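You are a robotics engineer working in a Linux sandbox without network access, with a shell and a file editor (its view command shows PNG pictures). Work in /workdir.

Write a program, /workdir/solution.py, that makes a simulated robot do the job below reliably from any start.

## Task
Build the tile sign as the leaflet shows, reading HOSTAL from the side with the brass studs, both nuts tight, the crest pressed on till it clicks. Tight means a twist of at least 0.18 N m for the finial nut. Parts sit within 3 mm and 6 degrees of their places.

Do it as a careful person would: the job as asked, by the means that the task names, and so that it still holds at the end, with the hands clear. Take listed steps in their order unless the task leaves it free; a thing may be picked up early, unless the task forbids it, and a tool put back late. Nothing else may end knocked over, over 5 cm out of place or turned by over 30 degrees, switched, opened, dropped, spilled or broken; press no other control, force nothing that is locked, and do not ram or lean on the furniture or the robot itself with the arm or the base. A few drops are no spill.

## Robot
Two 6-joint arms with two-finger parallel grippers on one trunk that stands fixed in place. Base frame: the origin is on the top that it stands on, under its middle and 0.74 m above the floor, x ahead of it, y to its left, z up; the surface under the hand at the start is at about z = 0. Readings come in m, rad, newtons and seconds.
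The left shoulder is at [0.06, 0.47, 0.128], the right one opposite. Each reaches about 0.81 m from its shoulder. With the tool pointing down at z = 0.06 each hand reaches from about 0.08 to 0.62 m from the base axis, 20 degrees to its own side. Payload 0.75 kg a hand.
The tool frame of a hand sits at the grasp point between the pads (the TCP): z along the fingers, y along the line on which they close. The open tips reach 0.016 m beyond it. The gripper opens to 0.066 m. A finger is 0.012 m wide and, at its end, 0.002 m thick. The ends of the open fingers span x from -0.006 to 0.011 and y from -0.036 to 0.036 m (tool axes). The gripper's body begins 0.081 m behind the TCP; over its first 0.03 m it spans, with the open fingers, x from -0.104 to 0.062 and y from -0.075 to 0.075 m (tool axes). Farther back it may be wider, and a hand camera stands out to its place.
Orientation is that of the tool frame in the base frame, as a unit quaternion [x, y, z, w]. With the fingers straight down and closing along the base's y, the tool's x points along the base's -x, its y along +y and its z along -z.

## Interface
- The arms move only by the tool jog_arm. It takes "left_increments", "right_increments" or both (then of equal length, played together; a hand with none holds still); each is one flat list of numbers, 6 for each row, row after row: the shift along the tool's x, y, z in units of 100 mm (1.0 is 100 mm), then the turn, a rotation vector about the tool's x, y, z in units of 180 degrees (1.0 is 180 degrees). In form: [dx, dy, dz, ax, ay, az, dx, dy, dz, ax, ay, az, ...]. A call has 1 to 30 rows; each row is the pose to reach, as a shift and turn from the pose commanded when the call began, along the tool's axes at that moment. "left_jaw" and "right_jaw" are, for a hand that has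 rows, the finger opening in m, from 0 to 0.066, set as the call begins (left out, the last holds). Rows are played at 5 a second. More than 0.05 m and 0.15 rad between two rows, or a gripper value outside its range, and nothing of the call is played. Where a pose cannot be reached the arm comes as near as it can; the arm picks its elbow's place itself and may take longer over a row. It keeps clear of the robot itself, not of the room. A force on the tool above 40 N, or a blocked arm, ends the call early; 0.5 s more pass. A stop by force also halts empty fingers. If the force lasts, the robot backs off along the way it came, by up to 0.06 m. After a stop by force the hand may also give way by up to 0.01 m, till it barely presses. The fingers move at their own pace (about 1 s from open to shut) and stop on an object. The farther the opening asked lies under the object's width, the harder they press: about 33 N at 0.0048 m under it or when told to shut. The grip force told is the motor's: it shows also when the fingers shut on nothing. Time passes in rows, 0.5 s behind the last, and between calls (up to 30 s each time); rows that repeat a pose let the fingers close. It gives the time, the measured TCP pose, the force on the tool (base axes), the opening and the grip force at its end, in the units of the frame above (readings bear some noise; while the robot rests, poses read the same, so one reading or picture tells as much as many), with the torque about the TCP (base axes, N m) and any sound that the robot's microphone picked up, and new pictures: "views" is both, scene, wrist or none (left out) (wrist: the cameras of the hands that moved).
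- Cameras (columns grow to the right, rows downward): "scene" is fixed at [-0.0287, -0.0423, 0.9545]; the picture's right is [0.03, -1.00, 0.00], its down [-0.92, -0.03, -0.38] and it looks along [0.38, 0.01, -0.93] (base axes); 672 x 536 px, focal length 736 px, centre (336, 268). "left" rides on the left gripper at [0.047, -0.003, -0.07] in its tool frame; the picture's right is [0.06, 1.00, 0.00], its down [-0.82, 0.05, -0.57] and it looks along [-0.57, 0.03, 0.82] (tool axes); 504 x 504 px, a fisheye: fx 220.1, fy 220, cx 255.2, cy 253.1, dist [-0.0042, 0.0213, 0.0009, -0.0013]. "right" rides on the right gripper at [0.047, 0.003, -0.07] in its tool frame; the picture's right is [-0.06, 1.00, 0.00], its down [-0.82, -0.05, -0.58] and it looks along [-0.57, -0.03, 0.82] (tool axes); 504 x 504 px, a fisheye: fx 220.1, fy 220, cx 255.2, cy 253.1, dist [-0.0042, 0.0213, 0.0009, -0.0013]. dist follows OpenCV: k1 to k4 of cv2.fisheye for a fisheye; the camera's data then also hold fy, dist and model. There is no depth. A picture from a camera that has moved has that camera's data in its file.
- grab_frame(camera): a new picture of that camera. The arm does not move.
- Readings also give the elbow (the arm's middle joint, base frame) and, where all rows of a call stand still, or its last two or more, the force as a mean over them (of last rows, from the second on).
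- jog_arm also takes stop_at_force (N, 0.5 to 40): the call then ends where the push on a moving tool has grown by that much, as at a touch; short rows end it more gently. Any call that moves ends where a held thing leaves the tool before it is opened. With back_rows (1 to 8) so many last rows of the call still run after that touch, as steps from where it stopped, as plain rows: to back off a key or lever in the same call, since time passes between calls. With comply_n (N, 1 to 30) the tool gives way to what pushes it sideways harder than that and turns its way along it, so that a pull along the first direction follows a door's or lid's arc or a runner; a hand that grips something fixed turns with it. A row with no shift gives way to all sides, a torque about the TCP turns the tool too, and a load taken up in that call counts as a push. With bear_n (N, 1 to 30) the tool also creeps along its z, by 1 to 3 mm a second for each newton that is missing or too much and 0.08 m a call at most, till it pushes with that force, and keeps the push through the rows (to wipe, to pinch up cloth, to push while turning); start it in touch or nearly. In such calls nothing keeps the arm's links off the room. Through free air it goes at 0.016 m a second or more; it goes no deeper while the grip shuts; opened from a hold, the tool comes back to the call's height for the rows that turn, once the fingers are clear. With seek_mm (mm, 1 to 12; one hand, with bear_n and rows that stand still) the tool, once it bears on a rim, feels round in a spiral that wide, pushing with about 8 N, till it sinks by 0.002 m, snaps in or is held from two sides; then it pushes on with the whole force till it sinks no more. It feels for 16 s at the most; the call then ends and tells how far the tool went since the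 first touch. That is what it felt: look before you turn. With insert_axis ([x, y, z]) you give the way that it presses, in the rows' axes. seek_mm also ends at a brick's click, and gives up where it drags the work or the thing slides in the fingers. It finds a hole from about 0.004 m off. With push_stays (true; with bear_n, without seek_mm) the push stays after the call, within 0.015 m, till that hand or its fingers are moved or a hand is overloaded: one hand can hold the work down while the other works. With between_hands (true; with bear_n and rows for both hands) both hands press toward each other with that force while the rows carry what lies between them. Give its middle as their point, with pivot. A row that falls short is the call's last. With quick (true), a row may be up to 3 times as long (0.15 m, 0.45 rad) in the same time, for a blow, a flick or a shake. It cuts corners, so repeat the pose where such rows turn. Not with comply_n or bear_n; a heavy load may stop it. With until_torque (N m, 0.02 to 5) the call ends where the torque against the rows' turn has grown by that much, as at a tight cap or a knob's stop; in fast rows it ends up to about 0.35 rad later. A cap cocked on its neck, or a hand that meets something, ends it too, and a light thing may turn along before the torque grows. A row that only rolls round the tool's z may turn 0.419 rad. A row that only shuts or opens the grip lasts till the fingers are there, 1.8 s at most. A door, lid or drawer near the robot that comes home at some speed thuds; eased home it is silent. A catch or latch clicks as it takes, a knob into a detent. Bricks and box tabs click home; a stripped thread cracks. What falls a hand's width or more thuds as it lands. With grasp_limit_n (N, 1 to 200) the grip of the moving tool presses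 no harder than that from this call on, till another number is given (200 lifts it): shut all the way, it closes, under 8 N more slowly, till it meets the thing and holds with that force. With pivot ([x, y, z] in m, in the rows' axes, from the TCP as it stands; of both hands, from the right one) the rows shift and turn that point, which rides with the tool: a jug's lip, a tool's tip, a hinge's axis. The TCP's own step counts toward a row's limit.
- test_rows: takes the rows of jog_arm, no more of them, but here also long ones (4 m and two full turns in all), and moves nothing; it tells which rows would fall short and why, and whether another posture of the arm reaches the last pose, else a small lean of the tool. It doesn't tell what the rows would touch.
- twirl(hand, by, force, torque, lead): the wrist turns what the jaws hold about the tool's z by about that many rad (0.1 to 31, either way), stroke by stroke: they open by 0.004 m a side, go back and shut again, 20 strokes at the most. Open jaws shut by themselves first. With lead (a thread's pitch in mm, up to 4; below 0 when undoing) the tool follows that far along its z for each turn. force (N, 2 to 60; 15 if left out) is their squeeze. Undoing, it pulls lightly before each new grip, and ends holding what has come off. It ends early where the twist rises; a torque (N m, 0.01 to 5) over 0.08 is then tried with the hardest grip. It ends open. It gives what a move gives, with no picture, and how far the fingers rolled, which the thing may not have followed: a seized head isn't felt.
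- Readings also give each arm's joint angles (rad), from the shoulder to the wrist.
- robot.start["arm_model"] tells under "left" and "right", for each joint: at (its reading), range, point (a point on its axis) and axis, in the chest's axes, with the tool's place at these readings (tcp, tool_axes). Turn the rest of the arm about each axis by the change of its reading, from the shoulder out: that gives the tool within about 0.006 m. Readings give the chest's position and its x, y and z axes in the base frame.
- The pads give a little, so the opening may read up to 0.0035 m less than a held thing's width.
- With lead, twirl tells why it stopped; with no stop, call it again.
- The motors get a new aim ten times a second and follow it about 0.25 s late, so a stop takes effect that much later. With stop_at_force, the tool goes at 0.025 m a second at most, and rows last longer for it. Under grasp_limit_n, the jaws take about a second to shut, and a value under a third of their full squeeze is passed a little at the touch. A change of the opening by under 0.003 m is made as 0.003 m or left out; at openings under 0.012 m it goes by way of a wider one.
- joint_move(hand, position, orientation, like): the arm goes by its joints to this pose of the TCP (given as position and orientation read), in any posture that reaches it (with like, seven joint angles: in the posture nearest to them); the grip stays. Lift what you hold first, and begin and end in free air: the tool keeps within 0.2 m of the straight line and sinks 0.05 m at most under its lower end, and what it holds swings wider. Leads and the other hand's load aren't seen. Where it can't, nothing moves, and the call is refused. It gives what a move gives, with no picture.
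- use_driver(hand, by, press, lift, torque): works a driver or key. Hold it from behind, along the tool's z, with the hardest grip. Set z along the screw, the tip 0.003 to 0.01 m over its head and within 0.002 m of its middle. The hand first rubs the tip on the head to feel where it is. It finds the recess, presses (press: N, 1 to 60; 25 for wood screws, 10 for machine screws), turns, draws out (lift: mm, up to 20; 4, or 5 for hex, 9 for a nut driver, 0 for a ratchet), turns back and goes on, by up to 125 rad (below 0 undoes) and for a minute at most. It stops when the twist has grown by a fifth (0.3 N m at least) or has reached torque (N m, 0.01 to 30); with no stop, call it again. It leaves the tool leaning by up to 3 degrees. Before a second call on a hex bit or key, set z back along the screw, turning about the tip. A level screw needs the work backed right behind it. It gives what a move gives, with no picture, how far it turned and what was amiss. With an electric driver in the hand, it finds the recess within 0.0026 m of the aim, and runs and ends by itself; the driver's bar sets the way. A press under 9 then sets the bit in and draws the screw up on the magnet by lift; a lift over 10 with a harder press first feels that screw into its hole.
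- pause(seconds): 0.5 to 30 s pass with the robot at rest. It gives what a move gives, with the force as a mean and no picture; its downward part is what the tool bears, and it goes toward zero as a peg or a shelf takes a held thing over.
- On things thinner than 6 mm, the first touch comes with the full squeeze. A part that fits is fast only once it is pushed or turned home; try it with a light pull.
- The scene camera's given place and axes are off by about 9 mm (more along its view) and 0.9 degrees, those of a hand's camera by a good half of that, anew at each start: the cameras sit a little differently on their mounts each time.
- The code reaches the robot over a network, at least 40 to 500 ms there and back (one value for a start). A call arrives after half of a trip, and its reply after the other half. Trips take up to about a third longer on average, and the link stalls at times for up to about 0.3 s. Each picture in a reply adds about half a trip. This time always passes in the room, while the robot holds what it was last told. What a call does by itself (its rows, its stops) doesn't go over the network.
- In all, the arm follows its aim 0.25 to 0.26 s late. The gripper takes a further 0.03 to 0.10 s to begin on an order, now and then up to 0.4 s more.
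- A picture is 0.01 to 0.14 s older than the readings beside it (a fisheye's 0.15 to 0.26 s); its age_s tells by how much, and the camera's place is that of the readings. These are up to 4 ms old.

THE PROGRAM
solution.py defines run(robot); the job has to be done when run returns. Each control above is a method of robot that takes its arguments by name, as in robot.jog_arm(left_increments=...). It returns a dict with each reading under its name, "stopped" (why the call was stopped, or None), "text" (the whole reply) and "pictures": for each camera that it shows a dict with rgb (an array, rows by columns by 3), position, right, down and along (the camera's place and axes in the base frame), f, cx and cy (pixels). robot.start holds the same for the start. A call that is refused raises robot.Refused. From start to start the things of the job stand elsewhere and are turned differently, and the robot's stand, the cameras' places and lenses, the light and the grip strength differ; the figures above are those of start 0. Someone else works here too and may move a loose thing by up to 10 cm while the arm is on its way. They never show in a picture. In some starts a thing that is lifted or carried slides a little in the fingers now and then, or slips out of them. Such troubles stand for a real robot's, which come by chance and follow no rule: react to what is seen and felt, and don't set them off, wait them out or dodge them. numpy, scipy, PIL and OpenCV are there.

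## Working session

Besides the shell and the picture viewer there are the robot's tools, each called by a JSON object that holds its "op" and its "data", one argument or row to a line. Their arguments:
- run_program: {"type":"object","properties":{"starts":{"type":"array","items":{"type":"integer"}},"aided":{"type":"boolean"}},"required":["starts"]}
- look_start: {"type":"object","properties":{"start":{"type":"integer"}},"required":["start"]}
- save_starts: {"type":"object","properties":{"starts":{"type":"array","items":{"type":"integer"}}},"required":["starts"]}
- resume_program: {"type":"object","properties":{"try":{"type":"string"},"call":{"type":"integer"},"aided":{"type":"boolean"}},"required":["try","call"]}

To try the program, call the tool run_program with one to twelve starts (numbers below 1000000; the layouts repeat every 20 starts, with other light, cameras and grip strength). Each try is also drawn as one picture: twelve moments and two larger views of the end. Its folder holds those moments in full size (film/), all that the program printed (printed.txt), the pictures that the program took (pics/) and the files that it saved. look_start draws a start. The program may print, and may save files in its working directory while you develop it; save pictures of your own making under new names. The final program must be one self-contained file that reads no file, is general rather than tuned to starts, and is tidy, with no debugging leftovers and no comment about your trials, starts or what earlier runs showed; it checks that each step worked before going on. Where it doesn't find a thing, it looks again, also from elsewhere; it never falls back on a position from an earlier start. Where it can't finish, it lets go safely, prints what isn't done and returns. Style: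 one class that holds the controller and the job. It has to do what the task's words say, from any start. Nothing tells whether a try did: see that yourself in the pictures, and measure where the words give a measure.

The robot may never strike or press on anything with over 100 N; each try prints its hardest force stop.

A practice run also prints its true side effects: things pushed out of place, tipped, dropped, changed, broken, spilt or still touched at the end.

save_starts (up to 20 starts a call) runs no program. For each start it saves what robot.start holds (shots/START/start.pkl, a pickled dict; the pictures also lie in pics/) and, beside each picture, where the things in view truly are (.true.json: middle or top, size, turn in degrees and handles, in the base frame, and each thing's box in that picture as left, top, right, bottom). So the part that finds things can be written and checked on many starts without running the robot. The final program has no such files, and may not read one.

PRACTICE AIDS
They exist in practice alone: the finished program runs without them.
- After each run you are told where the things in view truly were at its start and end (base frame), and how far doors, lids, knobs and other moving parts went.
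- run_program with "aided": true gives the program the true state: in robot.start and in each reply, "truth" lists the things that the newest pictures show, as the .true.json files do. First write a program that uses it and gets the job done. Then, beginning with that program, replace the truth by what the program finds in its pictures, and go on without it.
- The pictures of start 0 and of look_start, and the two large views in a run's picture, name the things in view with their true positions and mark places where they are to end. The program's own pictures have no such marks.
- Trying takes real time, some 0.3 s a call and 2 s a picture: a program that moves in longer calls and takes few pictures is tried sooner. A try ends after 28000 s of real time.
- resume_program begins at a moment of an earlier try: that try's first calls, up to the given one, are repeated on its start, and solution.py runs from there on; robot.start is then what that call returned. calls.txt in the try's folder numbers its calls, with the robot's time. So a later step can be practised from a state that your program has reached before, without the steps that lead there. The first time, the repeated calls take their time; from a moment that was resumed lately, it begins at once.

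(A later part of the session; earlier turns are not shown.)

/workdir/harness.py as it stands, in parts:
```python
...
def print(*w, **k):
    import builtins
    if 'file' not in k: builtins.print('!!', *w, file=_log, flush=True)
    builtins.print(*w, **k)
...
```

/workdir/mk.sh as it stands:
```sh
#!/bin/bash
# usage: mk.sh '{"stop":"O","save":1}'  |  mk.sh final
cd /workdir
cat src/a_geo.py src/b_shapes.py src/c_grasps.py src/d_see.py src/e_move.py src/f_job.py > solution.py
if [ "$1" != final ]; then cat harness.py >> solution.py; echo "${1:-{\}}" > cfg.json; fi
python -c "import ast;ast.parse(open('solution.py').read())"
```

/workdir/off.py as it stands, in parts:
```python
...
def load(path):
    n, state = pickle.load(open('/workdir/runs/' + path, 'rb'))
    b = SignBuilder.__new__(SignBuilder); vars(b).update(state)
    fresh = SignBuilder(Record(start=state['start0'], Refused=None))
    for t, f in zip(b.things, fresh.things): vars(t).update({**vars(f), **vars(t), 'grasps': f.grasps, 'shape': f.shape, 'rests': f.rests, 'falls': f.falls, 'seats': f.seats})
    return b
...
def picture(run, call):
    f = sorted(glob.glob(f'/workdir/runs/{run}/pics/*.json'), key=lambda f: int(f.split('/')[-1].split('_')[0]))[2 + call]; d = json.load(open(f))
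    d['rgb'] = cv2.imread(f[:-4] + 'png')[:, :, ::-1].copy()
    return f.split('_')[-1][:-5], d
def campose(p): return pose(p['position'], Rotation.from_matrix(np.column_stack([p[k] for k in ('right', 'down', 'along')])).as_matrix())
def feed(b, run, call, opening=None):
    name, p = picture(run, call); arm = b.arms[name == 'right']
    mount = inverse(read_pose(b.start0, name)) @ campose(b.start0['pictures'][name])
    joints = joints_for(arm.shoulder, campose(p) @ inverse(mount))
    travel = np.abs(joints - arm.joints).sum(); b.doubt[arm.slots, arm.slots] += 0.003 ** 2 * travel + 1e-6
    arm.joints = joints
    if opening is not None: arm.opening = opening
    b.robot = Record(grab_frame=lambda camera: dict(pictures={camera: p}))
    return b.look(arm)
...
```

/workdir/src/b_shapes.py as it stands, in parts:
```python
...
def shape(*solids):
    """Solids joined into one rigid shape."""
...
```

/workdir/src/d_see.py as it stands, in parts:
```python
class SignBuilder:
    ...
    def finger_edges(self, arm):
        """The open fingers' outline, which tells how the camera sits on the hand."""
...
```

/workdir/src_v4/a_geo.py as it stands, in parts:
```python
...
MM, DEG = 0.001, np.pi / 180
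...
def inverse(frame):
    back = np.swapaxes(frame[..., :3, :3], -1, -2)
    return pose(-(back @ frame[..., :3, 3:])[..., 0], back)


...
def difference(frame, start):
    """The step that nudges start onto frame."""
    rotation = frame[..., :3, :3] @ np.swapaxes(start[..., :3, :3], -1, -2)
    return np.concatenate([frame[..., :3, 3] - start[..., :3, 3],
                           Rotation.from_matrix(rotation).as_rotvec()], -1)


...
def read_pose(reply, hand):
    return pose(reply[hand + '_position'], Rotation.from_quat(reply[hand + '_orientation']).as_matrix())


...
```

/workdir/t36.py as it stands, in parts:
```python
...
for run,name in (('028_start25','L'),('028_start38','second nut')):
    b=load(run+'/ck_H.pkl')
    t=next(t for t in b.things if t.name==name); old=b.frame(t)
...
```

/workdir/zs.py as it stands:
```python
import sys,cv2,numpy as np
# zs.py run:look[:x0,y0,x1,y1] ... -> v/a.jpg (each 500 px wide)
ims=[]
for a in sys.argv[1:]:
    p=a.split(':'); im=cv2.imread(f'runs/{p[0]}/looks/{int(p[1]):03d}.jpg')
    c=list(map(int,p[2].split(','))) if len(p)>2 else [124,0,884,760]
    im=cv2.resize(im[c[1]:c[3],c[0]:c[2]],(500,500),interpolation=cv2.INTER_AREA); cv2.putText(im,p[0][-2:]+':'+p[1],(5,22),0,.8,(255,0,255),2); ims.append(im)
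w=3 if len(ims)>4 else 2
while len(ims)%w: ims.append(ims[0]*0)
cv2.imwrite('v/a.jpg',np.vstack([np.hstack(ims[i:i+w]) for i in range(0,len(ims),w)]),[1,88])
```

View /workdir/v/a.jpg

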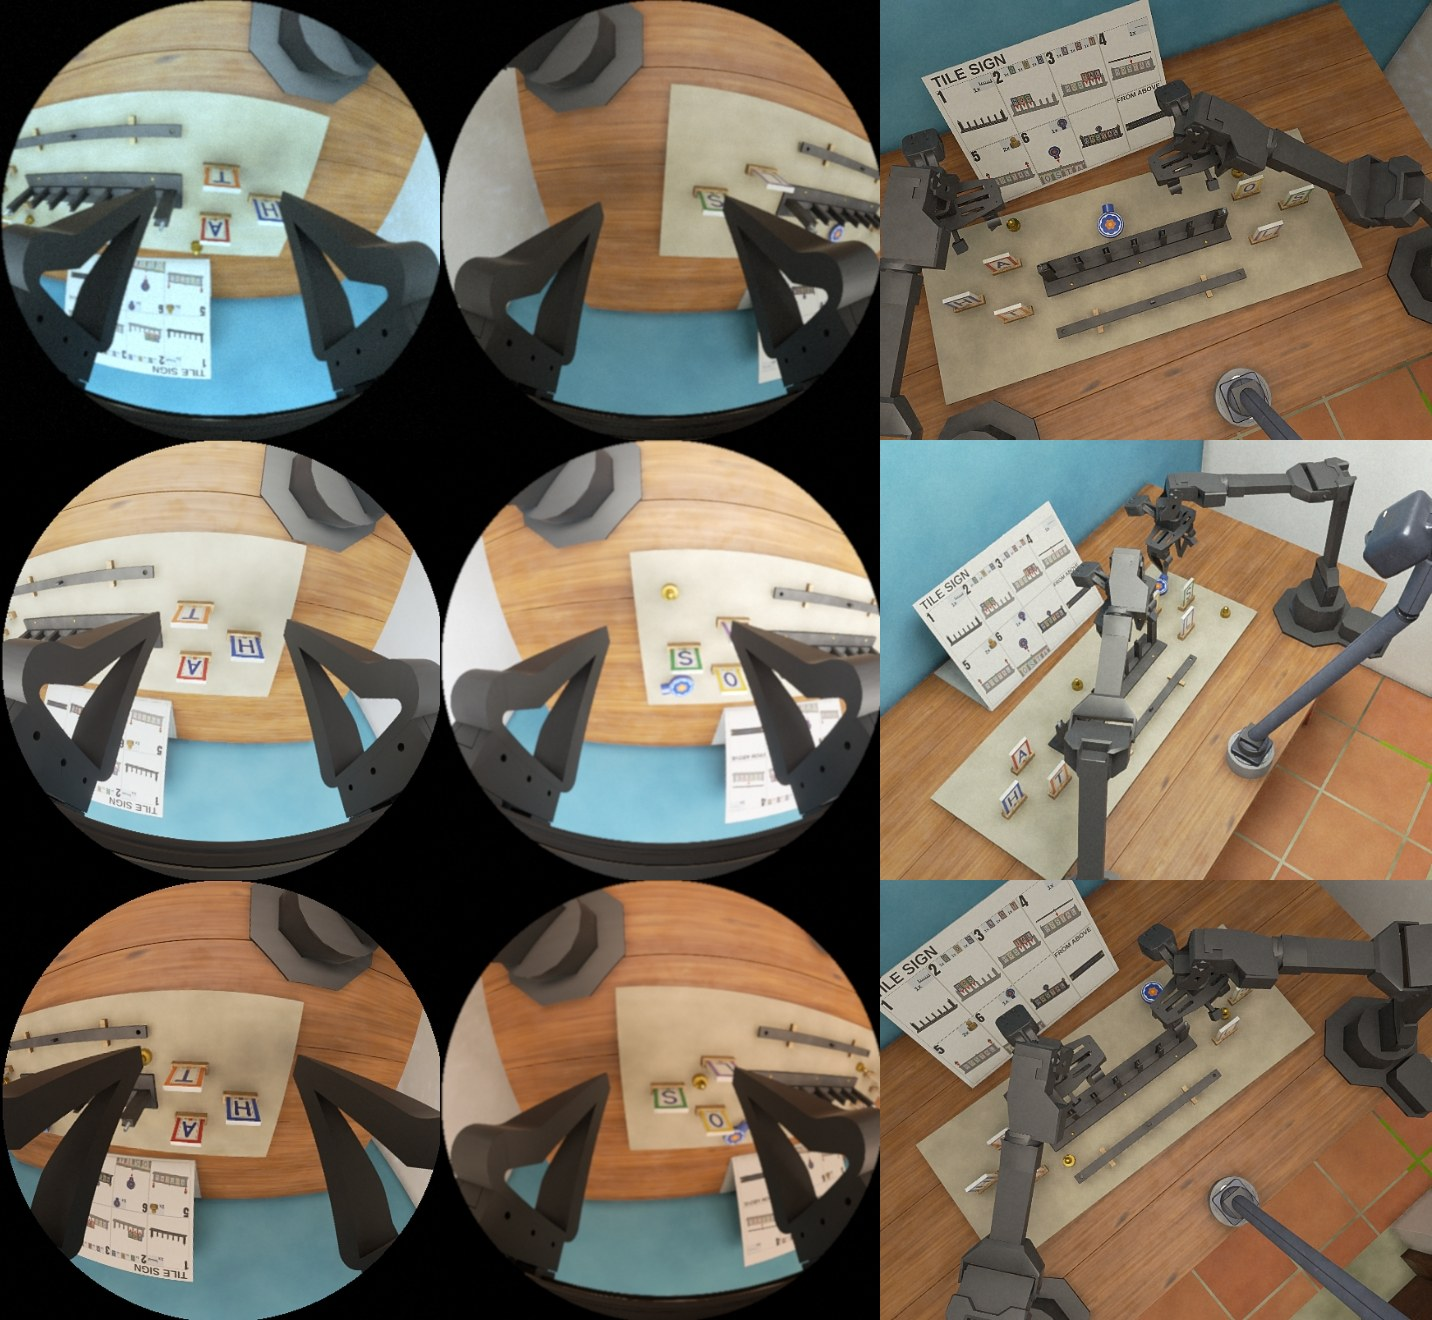

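```bash
cd /workdir; cat > t39.py <<'EOF'
from off import *
seen=set()
for r in sorted(glob.glob('runs/0[23]*_start*')):
    s=r.split('start')[-1]
    if s in seen or not os.path.exists(r+'/pics/000_left.json'): continue
    seen.add(s); out=f'{s:>4}'
    for n in ('left','right'):
        d=json.load(open(f'{r}/pics/000_{n}.json')); im=cv2.imread(f'{r}/pics/000_{n}.png')
        out+=f" | f {d['f']:.0f} c {d['cx']:.0f} {d['cy']:.0f} k {np.round(d['dist'],3).tolist()} {im.shape[0]} mean {im[60:200,150:350].mean((0,1))[::-1].round()}"
    print(out)
EOF
python t39.py | tail -50; cat runs/032_start102/pics/000_left.json; ./mk.sh '{"save":1,"stop":"H"}'
```

```text
   0 | f 220 c 255 253 k [-0.004, 0.021, 0.001, -0.001] 504 mean [155. 133. 104.] | f 220 c 255 253 k [-0.004, 0.021, 0.001, -0.001] 504 mean [155. 142. 116.]
   6 | f 220 c 255 253 k [-0.004, 0.021, 0.001, -0.001] 504 mean [158. 149. 131.] | f 220 c 255 253 k [-0.004, 0.021, 0.001, -0.001] 504 mean [148. 141. 124.]
  24 | f 220 c 255 253 k [-0.004, 0.021, 0.001, -0.001] 504 mean [166. 114.  72.] | f 220 c 255 253 k [-0.004, 0.021, 0.001, -0.001] 504 mean [178. 160. 130.]
  27 | f 220 c 255 253 k [-0.004, 0.021, 0.001, -0.001] 504 mean [188. 177. 155.] | f 220 c 255 253 k [-0.004, 0.021, 0.001, -0.001] 504 mean [191. 181. 159.]
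  31 | f 220 c 255 253 k [-0.004, 0.021, 0.001, -0.001] 504 mean [223. 206. 172.] | f 220 c 255 253 k [-0.004, 0.021, 0.001, -0.001] 504 mean [200. 191. 166.]
  33 | f 220 c 255 253 k [-0.004, 0.021, 0.001, -0.001] 504 mean [163. 147. 119.] | f 220 c 255 253 k [-0.004, 0.021, 0.001, -0.001] 504 mean [149. 139. 115.]
  35 | f 220 c 255 253 k [-0.004, 0.021, 0.001, -0.001] 504 mean [176. 167. 146.] | f 220 c 255 253 k [-0.004, 0.021, 0.001, -0.001] 504 mean [213. 204. 178.]
  38 | f 220 c 255 253 k [-0.004, 0.021, 0.001, -0.001] 504 mean [177. 159. 131.] | f 220 c 255 253 k [-0.004, 0.021, 0.001, -0.001] 504 mean [176. 162. 138.]
  22 | f 220 c 255 253 k [-0.004, 0.021, 0.001, -0.001] 504 mean [188. 180. 163.] | f 220 c 255 253 k [-0.004, 0.021, 0.001, -0.001] 504 mean [144. 137. 125.]
  23 | f 220 c 255 253 k [-0.004, 0.021, 0.001, -0.001] 504 mean [150. 131. 107.] | f 220 c 255 253 k [-0.004, 0.021, 0.001, -0.001] 504 mean [217. 197. 169.]
  25 | f 220 c 255 253 k [-0.004, 0.021, 0.001, -0.001] 504 mean [166. 154. 129.] | f 220 c 255 253 k [-0.004, 0.021, 0.001, -0.001] 504 mean [183. 163. 134.]
  28 | f 220 c 255 253 k [-0.004, 0.021, 0.001, -0.001] 504 mean [188. 179. 159.] | f 220 c 255 253 k [-0.004, 0.021, 0.001, -0.001] 504 mean [193. 186. 164.]
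  41 | f 220 c 255 253 k [-0.004, 0.021, 0.001, -0.001] 504 mean [155. 133. 101.] | f 220 c 255 253 k [-0.004, 0.021, 0.001, -0.001] 504 mean [197. 173. 133.]
  49 | f 220 c 255 253 k [-0.004, 0.021, 0.001, -0.001] 504 mean [136. 133. 120.] | f 220 c 255 253 k [-0.004, 0.021, 0.001, -0.001] 504 mean [218. 207. 181.]
  50 | f 220 c 255 253 k [-0.004, 0.021, 0.001, -0.001] 504 mean [163. 156. 138.] | f 220 c 255 253 k [-0.004, 0.021, 0.001, -0.001] 504 mean [177. 169. 148.]
  52 | f 220 c 255 253 k [-0.004, 0.021, 0.001, -0.001] 504 mean [191. 182. 169.] | f 220 c 255 253 k [-0.004, 0.021, 0.001, -0.001] 504 mean [171. 164. 146.]
  54 | f 220 c 255 253 k [-0.004, 0.021, 0.001, -0.001] 504 mean [210. 197. 177.] | f 220 c 255 253 k [-0.004, 0.021, 0.001, -0.001] 504 mean [171. 151. 127.]
  56 | f 220 c 255 253 k [-0.004, 0.021, 0.001, -0.001] 504 mean [197. 180. 156.] | f 220 c 255 253 k [-0.004, 0.021, 0.001, -0.001] 504 mean [203. 192. 169.]
  57 | f 220 c 255 253 k [-0.004, 0.021, 0.001, -0.001] 504 mean [177. 178. 161.] | f 220 c 255 253 k [-0.004, 0.021, 0.001, -0.001] 504 mean [220. 211. 188.]
  59 | f 220 c 255 253 k [-0.004, 0.021, 0.001, -0.001] 504 mean [173. 158. 134.] | f 220 c 255 253 k [-0.004, 0.021, 0.001, -0.001] 504 mean [193. 174. 148.]
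  62 | f 220 c 255 253 k [-0.004, 0.021, 0.001, -0.001] 504 mean [175. 171. 151.] | f 220 c 255 253 k [-0.004, 0.021, 0.001, -0.001] 504 mean [190. 173. 148.]
  65 | f 220 c 255 253 k [-0.004, 0.021, 0.001, -0.001] 504 mean [185. 164. 137.] | f 220 c 255 253 k [-0.004, 0.021, 0.001, -0.001] 504 mean [177. 166. 143.]
  67 | f 220 c 255 253 k [-0.004, 0.021, 0.001, -0.001] 504 mean [161. 156. 143.] | f 220 c 255 253 k [-0.004, 0.021, 0.001, -0.001] 504 mean [188. 181. 162.]
  78 | f 220 c 255 253 k [-0.004, 0.021, 0.001, -0.001] 504 mean [171. 161. 138.] | f 220 c 255 253 k [-0.004, 0.021, 0.001, -0.001] 504 mean [173. 162. 140.]
  80 | f 220 c 255 253 k [-0.004, 0.021, 0.001, -0.001] 504 mean [171. 151. 128.] | f 220 c 255 253 k [-0.004, 0.021, 0.001, -0.001] 504 mean [162. 142. 116.]
  81 | f 220 c 255 253 k [-0.004, 0.021, 0.001, -0.001] 504 mean [152. 148. 136.] | f 220 c 255 253 k [-0.004, 0.021, 0.001, -0.001] 504 mean [192. 173. 145.]
  82 | f 220 c 255 253 k [-0.004, 0.021, 0.001, -0.001] 504 mean [153. 143. 121.] | f 220 c 255 253 k [-0.004, 0.021, 0.001, -0.001] 504 mean [162. 154. 133.]
  83 | f 220 c 255 253 k [-0.004, 0.021, 0.001, -0.001] 504 mean [181. 167. 145.] | f 220 c 255 253 k [-0.004, 0.021, 0.001, -0.001] 504 mean [184. 174. 153.]
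  84 | f 220 c 255 253 k [-0.004, 0.021, 0.001, -0.001] 504 mean [222. 199. 168.] | f 220 c 255 253 k [-0.004, 0.021, 0.001, -0.001] 504 mean [217. 205. 178.]
  85 | f 220 c 255 253 k [-0.004, 0.021, 0.001, -0.001] 504 mean [160. 146. 120.] | f 220 c 255 253 k [-0.004, 0.021, 0.001, -0.001] 504 mean [175. 164. 141.]
  86 | f 220 c 255 253 k [-0.004, 0.021, 0.001, -0.001] 504 mean [186. 185. 174.] | f 220 c 255 253 k [-0.004, 0.021, 0.001, -0.001] 504 mean [183. 179. 160.]
  87 | f 220 c 255 253 k [-0.004, 0.021, 0.001, -0.001] 504 mean [140. 132. 113.] | f 220 c 255 253 k [-0.004, 0.021, 0.001, -0.001] 504 mean [206. 187. 154.]
 102 | f 220 c 255 253 k [-0.004, 0.021, 0.001, -0.001] 504 mean [144. 125. 101.] | f 220 c 255 253 k [-0.004, 0.021, 0.001, -0.001] 504 mean [179. 151. 118.]
 105 | f 220 c 255 253 k [-0.004, 0.021, 0.001, -0.001] 504 mean [157. 179. 167.] | f 220 c 255 253 k [-0.004, 0.021, 0.001, -0.001] 504 mean [148. 142. 121.]
 107 | f 220 c 255 253 k [-0.004, 0.021, 0.001, -0.001] 504 mean [174. 171. 158.] | f 220 c 255 253 k [-0.004, 0.021, 0.001, -0.001] 504 mean [187. 180. 162.]
 108 | f 220 c 255 253 k [-0.004, 0.021, 0.001, -0.001] 504 mean [169. 156. 129.] | f 220 c 255 253 k [-0.004, 0.021, 0.001, -0.001] 504 mean [196. 170. 136.]
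 109 | f 220 c 255 253 k [-0.004, 0.021, 0.001, -0.001] 504 mean [175. 171. 159.] | f 220 c 255 253 k [-0.004, 0.021, 0.001, -0.001] 504 mean [201. 194. 179.]
 110 | f 220 c 255 253 k [-0.004, 0.021, 0.001, -0.001] 504 mean [172. 156. 129.] | f 220 c 255 253 k [-0.004, 0.021, 0.001, -0.001] 504 mean [181. 166. 136.]
 112 | f 220 c 255 253 k [-0.004, 0.021, 0.001, -0.001] 504 mean [152. 146. 128.] | f 220 c 255 253 k [-0.004, 0.021, 0.001, -0.001] 504 mean [179. 163. 138.]
 117 | f 220 c 255 253 k [-0.004, 0.021, 0.001, -0.001] 504 mean [191. 181. 160.] | f 220 c 255 253 k [-0.004, 0.021, 0.001, -0.001] 504 mean [180. 173. 155.]
{"position": [0.2901, 0.1036, 0.3391], "right": [-0.0526, 0.9985, 0.016], "down": [0.8234, 0.0343, 0.5664], "along": [0.565, 0.0431, -0.824], "f": 220.1, "cx": 255.2, "cy": 253.1, "fy": 220.0, "dist": [-0.0042, 0.0213, 0.0009, -0.0013], "model": "fisheye", "age_s": 0.18}
```

{"op": "run_program", "data": {
  "starts": [105,109,102]
}}

```text
start 105: the program ran to its end; ended at 33 s after 32 calls; force stops 0; side effects: none; picture: runs/033_start105/film.png
truly, at the start (base frame, m): sign stand middle [0.329, 0.081, 0.067], turned -93.0 degrees; blue letter tile middle [0.349, 0.421, 0.05], turned -93.0 degrees; yellow letter tile middle [0.363, -0.176, 0.05], turned -93.0 degrees; green letter tile middle [0.308, -0.258, 0.05], turned -93.0 degrees; orange letter tile middle [0.294, 0.339, 0.05], turned -93.0 degrees; red letter tile middle [0.394, 0.333, 0.05], turned -93.0 degrees; purple letter tile middle [0.263, -0.17, 0.05], turned -93.0 degrees; top bar middle [0.219, 0.088, 0.032], turned -93.0 degrees; finial nut middle [0.473, 0.295, 0.027], turned -91.0 degrees; finial nut middle [0.413, -0.18, 0.027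], turned -142.0 degrees; flower crest middle [0.406, 0.109, 0.022], turned -102.0 degrees; beige work board middle [0.324, 0.082, 0.013], turned -93.0 degrees; tile sign leaflet middle [0.636, 0.116, 0.133], turned -88.0 degrees
truly, at the end (base frame, m): sign stand middle [0.329, 0.081, 0.067], turned -93.0 degrees; blue letter tile middle [0.349, 0.421, 0.05], turned -93.0 degrees; yellow letter tile middle [0.363, -0.176, 0.05], turned -93.0 degrees; green letter tile middle [0.308, -0.258, 0.05], turned -93.0 degrees; orange letter tile middle [0.294, 0.339, 0.05], turned -93.0 degrees; red letter tile middle [0.394, 0.333, 0.05], turned -93.0 degrees; purple letter tile middle [0.263, -0.17, 0.05], turned -93.0 degrees; top bar middle [0.219, 0.088, 0.032], turned -93.0 degrees; finial nut middle [0.473, 0.295, 0.027], turned -91.0 degrees; finial nut middle [0.413, -0.18, 0.027], turned -142.0 degrees; flower crest middle [0.406, 0.109, 0.022], turned -102.0 degrees; beige work board middle [0.324, 0.082, 0.013], turned -93.0 degrees
Stopped, as the board was not found. Not fitted: H, O, S, T, A, L, bar, first nut, second nut, crest.
calls 32 looks 16 real 20

start 109: the program ran to its end; ended at 36 s after 32 calls; force stops 0; side effects: none; picture: runs/033_start109/film.png
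truly, at the start (base frame, m): sign stand middle [0.346, 0.034, 0.067], turned -89.0 degrees; blue letter tile middle [0.338, 0.374, 0.05], turned -89.0 degrees; yellow letter tile middle [0.402, -0.22, 0.05], turned -89.0 degrees; green letter tile middle [0.354, -0.306, 0.05], turned -89.0 degrees; orange letter tile middle [0.29, 0.288, 0.05], turned -89.0 degrees; red letter tile middle [0.39, 0.29, 0.05], turned -89.0 degrees; purple letter tile middle [0.302, -0.222, 0.05], turned -89.0 degrees; top bar middle [0.236, 0.032, 0.032], turned -89.0 degrees; finial nut middle [0.422, 0.066, 0.027], turned 76.0 degrees; finial nut middle [0.251, -0.33, 0.027], turned 71.0 degrees; flower crest middle [0.446, -0.315, 0.022], turned -172.0 degrees; beige work board middle [0.341, 0.034, 0.013], turned -89.0 degrees; tile sign leaflet middle [0.638, 0.016, 0.133], turned -91.0 degrees
truly, at the end (base frame, m): sign stand middle [0.346, 0.034, 0.067], turned -89.0 degrees; blue letter tile middle [0.338, 0.374, 0.05], turned -89.0 degrees; yellow letter tile middle [0.402, -0.22, 0.05], turned -89.0 degrees; green letter tile middle [0.354, -0.306, 0.05], turned -89.0 degrees; orange letter tile middle [0.29, 0.288, 0.05], turned -89.0 degrees; red letter tile middle [0.39, 0.29, 0.05], turned -89.0 degrees; purple letter tile middle [0.302, -0.222, 0.05], turned -89.0 degrees; top bar middle [0.236, 0.032, 0.032], turned -89.0 degrees; finial nut middle [0.422, 0.066, 0.027], turned 76.0 degrees; finial nut middle [0.251, -0.33, 0.027], turned 71.0 degrees; flower crest middle [0.446, -0.315, 0.022], turned -172.0 degrees; beige work board middle [0.341, 0.034, 0.013], turned -89.0 degrees
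Stopped, as the board was not found. Not fitted: H, O, S, T, A, L, bar, first nut, second nut, crest.
calls 32 looks 16 real 20

start 102: the program ran to its end; ended at 110 s after 50 calls; force stops 0; side effects: none; picture: runs/033_start102/film.png
truly, at the start (base frame, m): sign stand middle [0.342, 0.027, 0.067], turned -93.0 degrees; blue letter tile middle [0.357, 0.366, 0.05], turned -93.0 degrees; yellow letter tile middle [0.381, -0.23, 0.05], turned -93.0 degrees; green letter tile middle [0.327, -0.313, 0.05], turned -93.0 degrees; orange letter tile middle [0.303, 0.284, 0.05], turned -93.0 degrees; red letter tile middle [0.403, 0.279, 0.05], turned -93.0 degrees; purple letter tile middle [0.281, -0.226, 0.05], turned -93.0 degrees; top bar middle [0.232, 0.032, 0.032], turned -93.0 degrees; finial nut middle [0.283, 0.209, 0.027], turned 3.0 degrees; finial nut middle [0.317, -0.256, 0.027], turned -60.0 degrees; flower crest middle [0.448, -0.162, 0.022], turned 63.0 degrees; beige work board middle [0.337, 0.027, 0.013], turned -93.0 degrees; tile sign leaflet middle [0.644, 0.066, 0.133], turned -89.0 degrees
truly, at the end (base frame, m): sign stand middle [0.342, 0.027, 0.067], turned -93.0 degrees; blue letter tile middle [0.357, 0.366, 0.05], turned -93.0 degrees; yellow letter tile middle [0.381, -0.23, 0.05], turned -93.0 degrees; green letter tile middle [0.327, -0.313, 0.05], turned -93.0 degrees; orange letter tile middle [0.303, 0.284, 0.05], turned -93.0 degrees; red letter tile middle [0.403, 0.279, 0.05], turned -93.0 degrees; purple letter tile middle [0.281, -0.226, 0.05], turned -93.0 degrees; top bar middle [0.232, 0.032, 0.032], turned -93.0 degrees; finial nut middle [0.283, 0.209, 0.027], turned 3.0 degrees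; finial nut middle [0.317, -0.256, 0.027], turned -60.0 degrees; flower crest middle [0.448, -0.162, 0.022], turned 63.0 degrees; beige work board middle [0.337, 0.027, 0.013], turned -93.0 degrees
calls 50 looks 24 real 77
```

```bash
cd /workdir; cat > t39.py <<'EOF'
from off import *
seen=set()
for r in sorted(glob.glob('runs/0[23]*_start*'))[::-1]:
    s=r.split('start')[-1]
    if s in seen or not os.path.exists(r+'/ck_H.pkl'): continue
    seen.add(s); out=f'{s:>4}'
    n,st=pickle.load(open(r+'/ck_H.pkl','rb')); s0=st['start0']
    for a in st['arms']:
        m=inverse(read_pose(s0,a.name))@campose(s0['pictures'][a.name]); d=difference(a.camera.pose,m)
        out+=f" | {m[:3,3]/MM} {m[:3,2].round(2).tolist()} d{d[:3]/MM}{d[3:]/DEG} g{a.camera.gain.round(2).tolist()}"
    print(out.replace('  ',' '))
EOF
python t39.py | head -40; head -30 runs/033_start105/log.txt | cut -c1-150;  head -30 runs/033_start109/log.txt | cut -c1-150; python zs.py 033_start105:3 033_start105:4 033_start109:3 033_start109:4 033_start102:3 033_start102:4
```

```text
 102 | [ 47.524 -2.222 -69.783] [-0.57, 0.03, 0.82] d[-11.351 -4.016 -0.129][-0.64  0.151 -1.268] g[0.94, 1.02, 1.05] | [ 46.925  2.713 -70.1 ] [-0.57, -0.03, 0.82] d[ 2.316 -3.706 -0.505][ 0.403 -0.096 -0.132] g[0.92, 1.03, 1.07]
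 87 | [ 47.461 -2.682 -69.707] [-0.57, 0.03, 0.82] d[-5.292 -6.199 -3.13 ][ 0.286 0.616 -0.127] g[1.09, 1.1, 1.08] | [ 47.398  3.231 -69.992] [-0.57, -0.04, 0.82] d[ 0.401 -1.499 3.397][-0.217 -0.511 -0.264] g[0.98, 1.04, 1.06]
 86 | [ 47.323 -2.561 -69.785] [-0.57, 0.03, 0.82] d[ 0.418 1.926 -5.562][-0.248 -0.585 -0.076] g[0.93, 0.91, 0.82] | [ 47.111  3.451 -69.901] [-0.57, -0.04, 0.82] d[ 0.719 -2.472 0.344][ 0.417 -0.05  0.48 ] g[0.95, 0.92, 0.86]
 85 | [ 47.803 -2.899 -69.69 ] [-0.57, 0.04, 0.82] d[-5.561 2.01  2.883][-0.163 -0.175 0.249] g[1.09, 1.14, 1.14] | [ 47.245  3.166 -69.818] [-0.57, -0.03, 0.82] d[ 6.097 2.668 -7.398][-0.211 -0.367 0.562] g[0.87, 0.88, 0.85]
 84 | [ 47.511 -2.505 -69.41 ] [-0.57, 0.03, 0.82] d[ 0.954 -2.684 -3.001][-0.235 0.061 -0.48 ] g[0.87, 0.89, 0.83] | [ 47.163  2.929 -70.088] [-0.57, -0.03, 0.82] d[-3.633 -0.137 1.413][0.28 0.137 0.194] g[1.0, 1.02, 0.99]
 83 | [ 47.485 -2.791 -69.696] [-0.57, 0.03, 0.82] d[ 1.008 -3.284 -7.3 ][-0.413 -0.43  0.294] g[0.88, 0.88, 0.8] | [ 47.309  3.045 -69.792] [-0.57, -0.04, 0.82] d[ 4.992 -0.99 -11.572][-0.076 0.164 0.32 ] g[0.95, 0.96, 0.91]
 82 | [ 46.725 -2.852 -70.097] [-0.57, 0.03, 0.82] d[ 2.527 -0.575 -4.096][-0.25 -0.237 -0.105] g[1.04, 1.06, 1.07] | [ 47.515  2.955 -69.888] [-0.57, -0.04, 0.82] d[-7.011 -2.666 10.146][0.034 0.231 0.139] g[1.14, 1.16, 1.16]
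 81 | [ 47.252 -3.353 -69.805] [-0.57, 0.03, 0.82] d[ 4.897 -0.81  4.529][-0.633 -0.139 -0.226] g[1.16, 1.14, 1.03] | [ 47.488  2.509 -69.769] [-0.57, -0.03, 0.82] d[0.5  3.097 5.912][ 0.289 -0.377 0.006] g[1.18, 1.16, 1.12]
 80 | [ 47.28  -3.118 -69.996] [-0.57, 0.04, 0.82] d[-6.233 -0.777 5.567][-0.26 -0.346 -0.123] g[1.17, 1.22, 1.21] | [ 47.654  3.056 -69.794] [-0.57, -0.03, 0.82] d[-2.669 1.958 1.096][0.134 0.51 0.406] g[1.04, 1.12, 1.16]
 78 | [ 47.66  -2.669 -70.103] [-0.57, 0.04, 0.82] d[0.005 0.32 5.414][-0.99 -0.168 0.081] g[0.93, 0.94, 0.91] | [ 47.223  3.452 -70.3 ] [-0.57, -0.03, 0.82] d[-0.192 0.28  0.167][ 0.381 0.445 -0.078] g[1.05, 1.07, 1.05]
 67 | [ 47.158 -2.71 -69.903] [-0.57, 0.03, 0.82] d[4.694 0.02 0.922][-0.05 -0.157 -0.249] g[0.85, 0.85, 0.77] | [ 47.028  3.104 -69.89 ] [-0.57, -0.04, 0.82] d[-6.401 2.837 3.701][ 0.316 0.475 -0.213] g[0.93, 0.89, 0.81]
 65 | [ 47.205 -2.797 -69.801] [-0.57, 0.03, 0.82] d[ 7.221 -0.103 -1.33 ][-0.068 -0.585 -0.147] g[1.03, 1.11, 1.11] | [ 47.393  2.367 -69.707] [-0.57, -0.03, 0.82] d[ 7.649 3.94 -9.435][ 1.055 -0.287 -0.275] g[0.9, 0.92, 0.88]
 62 | [ 47.62  -3.063 -69.789] [-0.57, 0.04, 0.82] d[-1.339 5.478 4.473][-0.686 -0.107 0.135] g[1.03, 1.0, 0.94] | [ 47.957  3.014 -69.998] [-0.57, -0.03, 0.82] d[-7.636 0.975 4.508][ 0.352 0.128 -0.108] g[0.85, 0.89, 0.88]
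 59 | [ 47.871 -2.566 -69.885] [-0.57, 0.03, 0.82] d[ 3.767 -0.774 -1.346][-0.305 0.196 0.032] g[1.02, 1.07, 1.05] | [ 47.461  3.141 -69.783] [-0.57, -0.04, 0.82] d[ 0.136 3.539 -7.853][-0.3  0.552 -0.47 ] g[0.94, 0.98, 0.95]
 57 | [ 47.577 -3.423 -69.798] [-0.57, 0.03, 0.82] d[-0.511 -1.633 0.123][-0.02 -0.375 -0.65 ] g[1.12, 1.03, 0.94] | [ 47.761  2.693 -70.08 ] [-0.57, -0.04, 0.82] d[-1.596 5.86 -6.817][ 0.177 -0.12  0.081] g[0.87, 0.88, 0.83]
 56 | [ 47.622 -2.482 -69.794] [-0.57, 0.03, 0.82] d[-6.49  0.278 -1.092][0.148 0.009 0.173] g[0.93, 0.95, 0.89] | [ 47.259  3.399 -69.798] [-0.57, -0.04, 0.82] d[-7.998 -0.332 9.444][0.055 0.005 0.679] g[0.8, 0.8, 0.74]
 50 | [ 47.265 -2.431 -69.498] [-0.57, 0.04, 0.82] d[3.206 0.118 1.474][-0.034 -0.088 -0.766] g[1.12, 1.13, 1.12] | [ 46.765  2.951 -70.106] [-0.57, -0.03, 0.82] d[ 1.552 5.389 -7.374][-0.12  0.172 0.746] g[1.0, 0.99, 0.94]
 54 | [ 47.258 -3.121 -69.71 ] [-0.57, 0.03, 0.82] d[0.725 0.549 0.093][-0.388 -0.468 -0.463] g[0.79, 0.8, 0.73] | [ 47.734  2.774 -69.785] [-0.57, -0.03, 0.82] d[0.316 1.34 0.611][-0.01  0.358 0.364] g[1.1, 1.15, 1.12]
 52 | [ 47.171 -2.721 -70.005] [-0.57, 0.03, 0.82] d[ 1.388 -7.299 -5.346][-0.697 0.186 -0.637] g[0.89, 0.9, 0.83] | [ 47.066  2.555 -69.995] [-0.57, -0.03, 0.82] d[-5.027 2.052 2.515][0.279 0.124 0.02 ] g[1.11, 1.1, 1.04]
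 49 | [ 47.364 -3.114 -70.109] [-0.58, 0.03, 0.82] d[-6.065 2.015 7.402][-0.395 0.281 -0.8 ] g[1.17, 1.16, 1.12] | [ 47.902  2.306 -69.48 ] [-0.58, -0.03, 0.82] d[ 6.013 -4.29 -5.782][-0.122 0.147 0.599] g[0.79, 0.79, 0.75]
 41 | [ 47.106 -2.966 -69.808] [-0.57, 0.04, 0.82] d[-2.204 -1.641 2.623][-0.3  -0.311 -0.051] g[1.04, 1.1, 1.19] | [ 46.96  3.08 -69.586] [-0.57, -0.04, 0.82] d[ 6.159 -0.294 -11.221][ 0.293 -0.117 -0.158] g[0.93, 1.01, 1.11]
 38 | [ 47.669 -2.387 -69.799] [-0.57, 0.03, 0.82] d[-0.424 -0.375 -2.69 ][-0.08  0.187 0.237] g[0.88, 0.93, 0.93] | [ 47.243  3.137 -69.802] [-0.57, -0.03, 0.82] d[ 3.734 -0.046 -9.822][-0.049 0.287 0.522] g[1.0, 1.04, 1.02]
 28 | [ 46.963 -2.617 -69.805] [-0.58, 0.03, 0.82] d[ 3.396 -2.548 -1.781][ 0.239 0.312 -0.42 ] g[0.94, 0.94, 0.88] | [ 47.197  2.832 -69.695] [-0.58, -0.04, 0.82] d[ 0.24 -0.58 -3.305][ 0.392 -0.024 0.703] g[1.04, 1.03, 0.98]
 27 | [ 47.212 -3.312 -69.906] [-0.57, 0.04, 0.82] d[-1.112 0.813 -2.329][-0.096 -0.248 0.152] g[0.97, 0.96, 0.89] | [ 47.167  2.537 -69.98 ] [-0.57, -0.03, 0.82] d[-7.065 -1.632 8.194][-0.179 -0.028 0.238] g[1.06, 1.07, 1.03]
 25 | [ 47.724 -2.998 -69.879] [-0.57, 0.03, 0.82] d[ 3.292 1.894 -1.173][ 0.522 -0.148 -0.227] g[0.97, 0.99, 1.02] | [ 47.152  3.113 -69.711] [-0.57, -0.04, 0.82] d[ 7.723 -0.761 -9.839][-0.131 -0.036 -0.15 ] g[0.89, 0.95, 0.95]
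 23 | [ 47.518 -3.024 -69.698] [-0.57, 0.03, 0.82] d[-13.004  1.362  8.251][ 0.319 0.171 -0.004] g[1.12, 1.16, 1.16] | [ 47.322  2.906 -70.199] [-0.57, -0.03, 0.82] d[-1.062 3.095 -3.955][ 0.043 0.518 -0.015] g[0.83, 0.88, 0.87]
 22 | [ 46.816 -2.354 -69.587] [-0.57, 0.04, 0.82] d[ 1.83 -1.891 -9.762][ 0.294 -0.113 0.392] g[0.95, 0.95, 0.89] | [ 46.866  2.613 -70.007] [-0.58, -0.03, 0.82] d[-4.898 0.327 3.493][ 0.636 -0.073 0.033] g[1.17, 1.19, 1.1]
 35 | [ 46.858 -3.178 -69.725] [-0.57, 0.03, 0.82] d[ 4.693 0.366 -0.31 ][ 0.297 -0.196 0.05 ] g[0.87, 0.88, 0.83] | [ 47.118  2.313 -69.789] [-0.57, -0.03, 0.82] d[-5.234 2.574 0.906][0.275 0.004 0.05 ] g[0.83, 0.81, 0.77]
 33 | [ 47.67  -2.766 -69.891] [-0.57, 0.04, 0.82] d[-2.718 1.039 4.967][-0.221 0.157 -0.428] g[1.09, 1.12, 1.15] | [ 47.355  3.21 -70.01 ] [-0.57, -0.03, 0.82] d[ 6.705 -5.004 1.582][-0.312 0.556 0.641] g[1.0, 1.02, 1.05]
 31 | [ 47.462 -2.422 -69.695] [-0.57, 0.04, 0.82] d[-4.534 -1.902 3.273][-0.128 0.206 -0.005] g[0.79, 0.82, 0.82] | [ 47.12  3.207 -70.106] [-0.57, -0.03, 0.82] d[-0.941 -3.691 -3.08 ][0.48 0.193 0.306] g[1.02, 1.02, 0.98]
 24 | [ 47.557 -3.129 -70.049] [-0.57, 0.04, 0.82] d[ 3.803 -1.252 -1.308][-0.661 0.249 -0.097] g[0.88, 0.93, 0.95] | [ 47.356  3.123 -70.085] [-0.57, -0.04, 0.82] d[5.643 3.794 2.531][ 0.663 -0.087 0.073] g[1.08, 1.14, 1.19]
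  6 | [ 47.075 -2.91 -69.993] [-0.57, 0.04, 0.82] d[-2.002 -1.185 2.763][ 0.229 -0.445 0.083] g[1.14, 1.16, 1.13] | [ 47.357  2.303 -69.992] [-0.57, -0.03, 0.82] d[4.52 5.679 0.852][0.098 0.078 0.121] g[0.96, 0.96, 0.91]
  0 | [ 47.481 -2.879 -69.997] [-0.57, 0.03, 0.82] d[ 1.595 -1.142 -3.065][ 0.152 0.509 -0.347] g[1.06, 1.12, 1.18] | [ 47.668  2.655 -70.189] [-0.58, -0.03, 0.82] d[ 0.914 -0.575 -4.232][-0.226 -0.022 -0.155] g[1.17, 1.22, 1.27]
== board at call 0 clock 0 real 0
   #2 travel l to[219.8 331.  238.2] q[-41. -28. 114.   0.  94. -41.] droop[ 3.6  3.6  3.5 -0.7  2.9  5.6]
   #3 look1 l 
   #5 travel r to[ 219.3 -330.7  238.1] q[ 41. -28. 114.  -0.  94.  41.] droop[-1.2  1.1  5.6  0.9  0.5 -1.1]
   #6 look2 r 
   #7 look3 l board:25/374
   #8 look4 r 
   #9 travel l to[249.4 289.9 234. ] q[-45. -18. 106.  -0.  92. -44.] droop[ 2.6 12.1 16.2 -2.1 -3.1 -3.1]
   #10 look5 l 
   #11 travel r to[ 250.2 -289.6  233.9] q[ 40. -16. 106.   0.  89.  48.] droop[ 0.3 15.6 13.3 -0.3 -1.2 -0.4]
   #12 look6 r 
   #13 look7 l board:56/463
   #14 look8 r board:15/336
   #15 travel l to[280.5 249.7 240. ] q[-45.  -7.  97.  -1.  91. -44.] droop[ 1.7 13.  15.3  0.  -4.6  3.3]
   #16 look9 l 
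   #17 travel r to[ 280.7 -249.6  240.1] q[41. -7. 97. -0. 89. 49.] droop[-2.7 16.2 12.4  3.2 -3.6  0.5]
   #18 look10 r 
   #19 look11 l 
   #20 look12 r board:19/401
   #21 travel l to[309.8 209.6 239.2] q[-46.   1.  87.  -3.  94. -46.] droop[ 1.6 16.8 13.3 -2.  -1.   2.1]
   #22 look13 l 
   #23 travel r to[ 309.5 -210.8  240.2] q[43.  2. 86.  0. 90. 49.] droop[-1.3 15.2 13.  -0.3  0.   0.8]
   #24 look14 r 
   #25 look15 l 
   #26 look16 r board:14/414
!! Stopped, as the board was not found. Not fitted: H, O, S, T, A, L, bar, first nut, second nut, crest.
   #29 jaws l 66.0 -> 65.9 0.1N
   #30 jaws r 66.0 -> 65.9 0.1N
   #31 travel l to[218.4 361.3 255.3] q[-34. -31. 114.  -3.  98. -34.] droop[ 4.6 -3.5  8.8 -4.   0.1  4.9]
   #32 travel r to[ 219.  -360.3  253.9] q[ 31. -29. 113.   0.  95.  38.] droop[ 0.8 -0.5 10.1 -0.6 -2.5  3.5]
== board at call 0 clock 0 real 0
   #2 travel l to[219.7 331.8 238.2] q[-41. -28. 114.   0.  94. -41.] droop[ 4.9  0.6  5.6  0.6  2.3 10.9]
   #3 look1 l 
   #5 travel r to[ 216.7 -332.3  237. ] q[ 41. -28. 114.  -0.  94.  41.] droop[-0.  -8.2 15.8  2.2  1.  -3.9]
   #6 look2 r 
   #7 look3 l board:34/329
   #8 look4 r board:35/292
   #9 travel l to[250.  288.3 234.9] q[-44. -18. 107.   3.  91. -43.] droop[ 2.3 16.1  9.1 -2.2  1.6 -2.8]
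   #10 look5 l 
   #11 travel r to[ 252.8 -290.2  235. ] q[ 44. -18. 107.  -1.  90.  43.] droop[-7.4  9.3 17.   1.5  0.2 -9.3]
   #12 look6 r 
   #13 look7 l board:56/404
   #14 look8 r board:36/384
   #15 travel l to[280.9 250.2 241.2] q[-45.  -9.  99.   2.  91. -45.] droop[-0.2 16.9  4.3  5.7  4.4 -0.2]
   #16 look9 l 
   #17 travel r to[ 280.5 -248.8  238.8] q[ 44. -11.  99.  -0.  89.  43.] droop[-2.2 15.6 14.3 -4.4  0.3 -5.7]
   #18 look10 r 
   #19 look11 l board:54/398
   #20 look12 r board:37/354
   #21 travel l to[309.4 208.8 238.1] q[-46.   0.  88.   1.  93. -46.] droop[ 0.4 19.2  7.7 -1.5  0.4 -0.6]
   #22 look13 l 
   #23 travel r to[ 308.1 -208.   239.2] q[46. -1. 89.  0. 90. 44.] droop[ 4.1 14.3 18.7 -2.2 -5.1  2.4]
   #24 look14 r 
   #25 look15 l 
   #26 look16 r board:33/409
!! Stopped, as the board was not found. Not fitted: H, O, S, T, A, L, bar, first nut, second nut, crest.
   #29 jaws l 66.0 -> 66.0 0.1N
   #30 jaws r 66.0 -> 66.0 0.1N
   #31 travel l to[217.6 361.4 255.1] q[-35. -32. 116.   1.  98. -35.] droop[-0.2 -1.1  3.7 -2.   4.6 -3.2]
   #32 travel r to[ 219.5 -359.4  256.2] q[ 35. -33. 116.   0.  95.  33.] droop[ 8.9  1.4  6.4 -2.8 -2.8 10.6]
```

View /workdir/v/a.jpg

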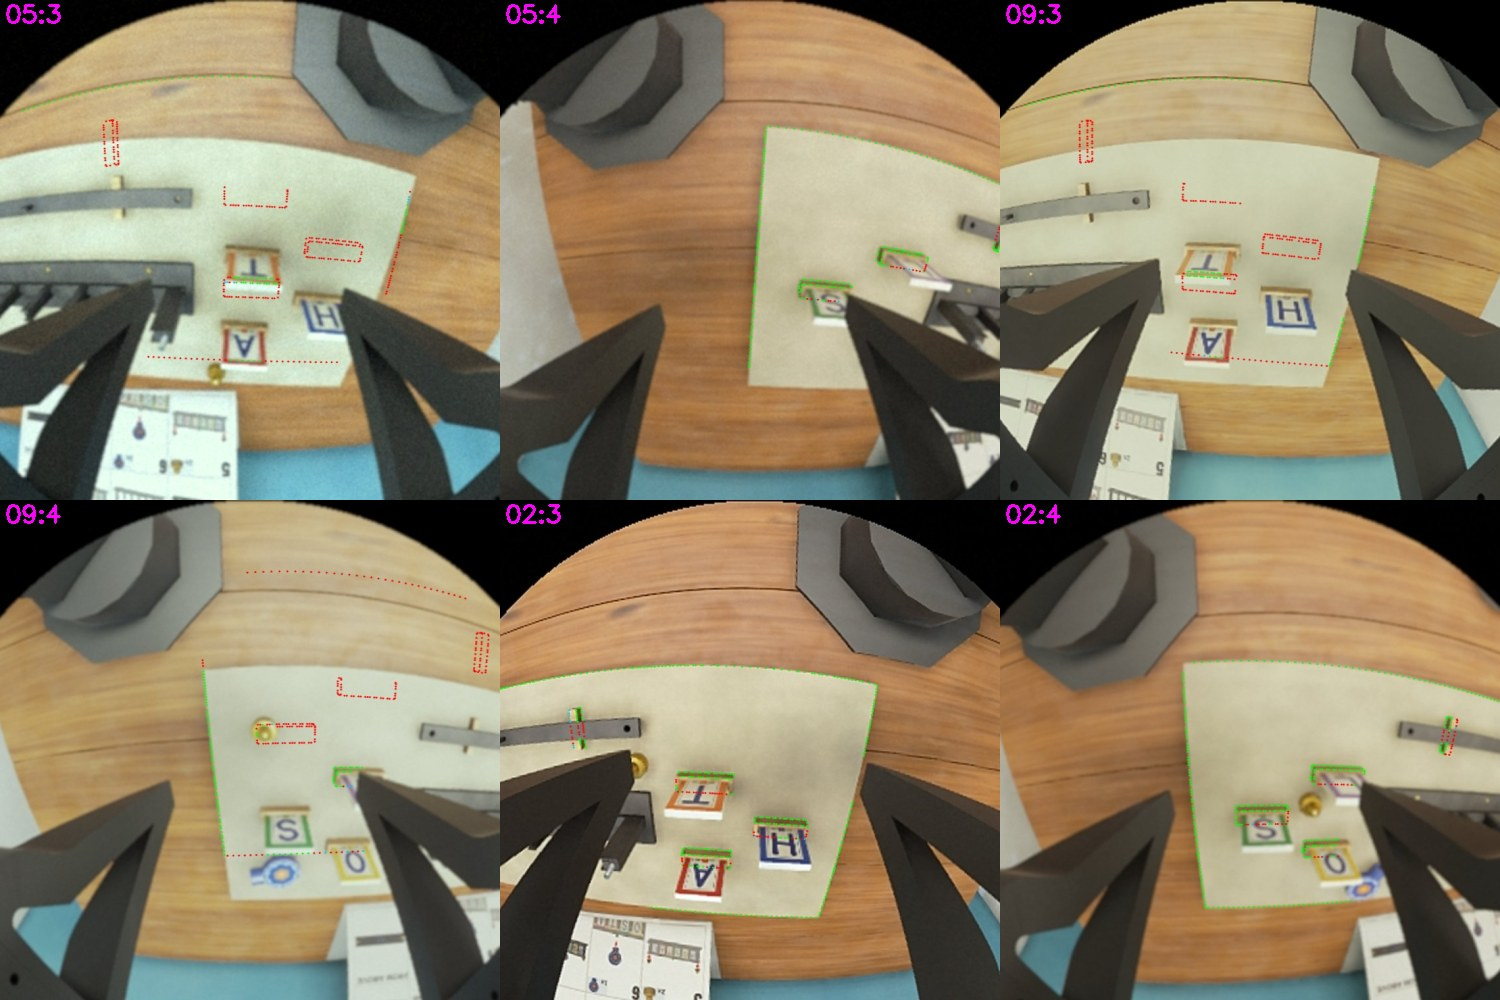

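```bash
cd /workdir; cat > t40.py <<'EOF'
from off import *
ims=[]
for run in sys.argv[1:]:
    b=load(run+'/ck_H.pkl')
    for k,a in enumerate(b.arms):
        name,p=picture(run,k+1); im=cv2.resize(p['rgb'][:,:,::-1],None,fx=2,fy=2)
        E=b.finger_edges(a)
        for q in E.pixels: cv2.circle(im,tuple(((q+.5)*2).astype(int).tolist()),1,(0,255,0),-1)
        ims.append(im[300:1000])
cv2.imwrite('v/a.jpg',np.vstack([np.hstack(ims[i:i+2]) for i in range(0,len(ims),2)]),[1,88])
EOF
python t40.py 033_start102; grep -v "travel\|find" runs/033_start102/log.txt | cut -c1-150
```

```text
== board at call 0 clock 0 real 0
   #3 look1 l 
   #6 look2 r 
   #7 look3 l 
   #8 look4 r 
== survey at call 8 clock 7.7 real 6
   #10 look5 l 
   #12 look6 r 
   #14 look7 l 
   #16 look8 l board:43/363
   #18 look9 l 
   #20 look10 l board:44/368
   #23 look11 r 
   #25 look12 r 
   #27 look13 r 
   #29 look14 r 
   #31 look15 l 
   #32 look16 r stand:89/131 O:54/26
   #34 look17 l stand:94/624
      refit 0.90/313
   #36 look18 l board:28/350 stand:90/313 bar:8/163 T:51/122 secon:32/57
   #38 look19 l board:59/95
      refit 0.97/529
   #40 look20 l stand:97/529
   #43 look21 r stand:89/522
   #45 look22 r stand:89/359
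   #47 look23 r 
   #49 look24 r stand:81/292
end bar@[-110.4   -0.2    9.8][0.1 0.7 0.1] H@[  0.3 341.1   0.2][ 1.1 -0.  -0.9] O@[  50.6 -255.2   -1. ][ 0.1 -0.3 -0.2] S@[   0.4 -340.2   -1.5][ 0
!! calls 50 looks 24 real 77
```

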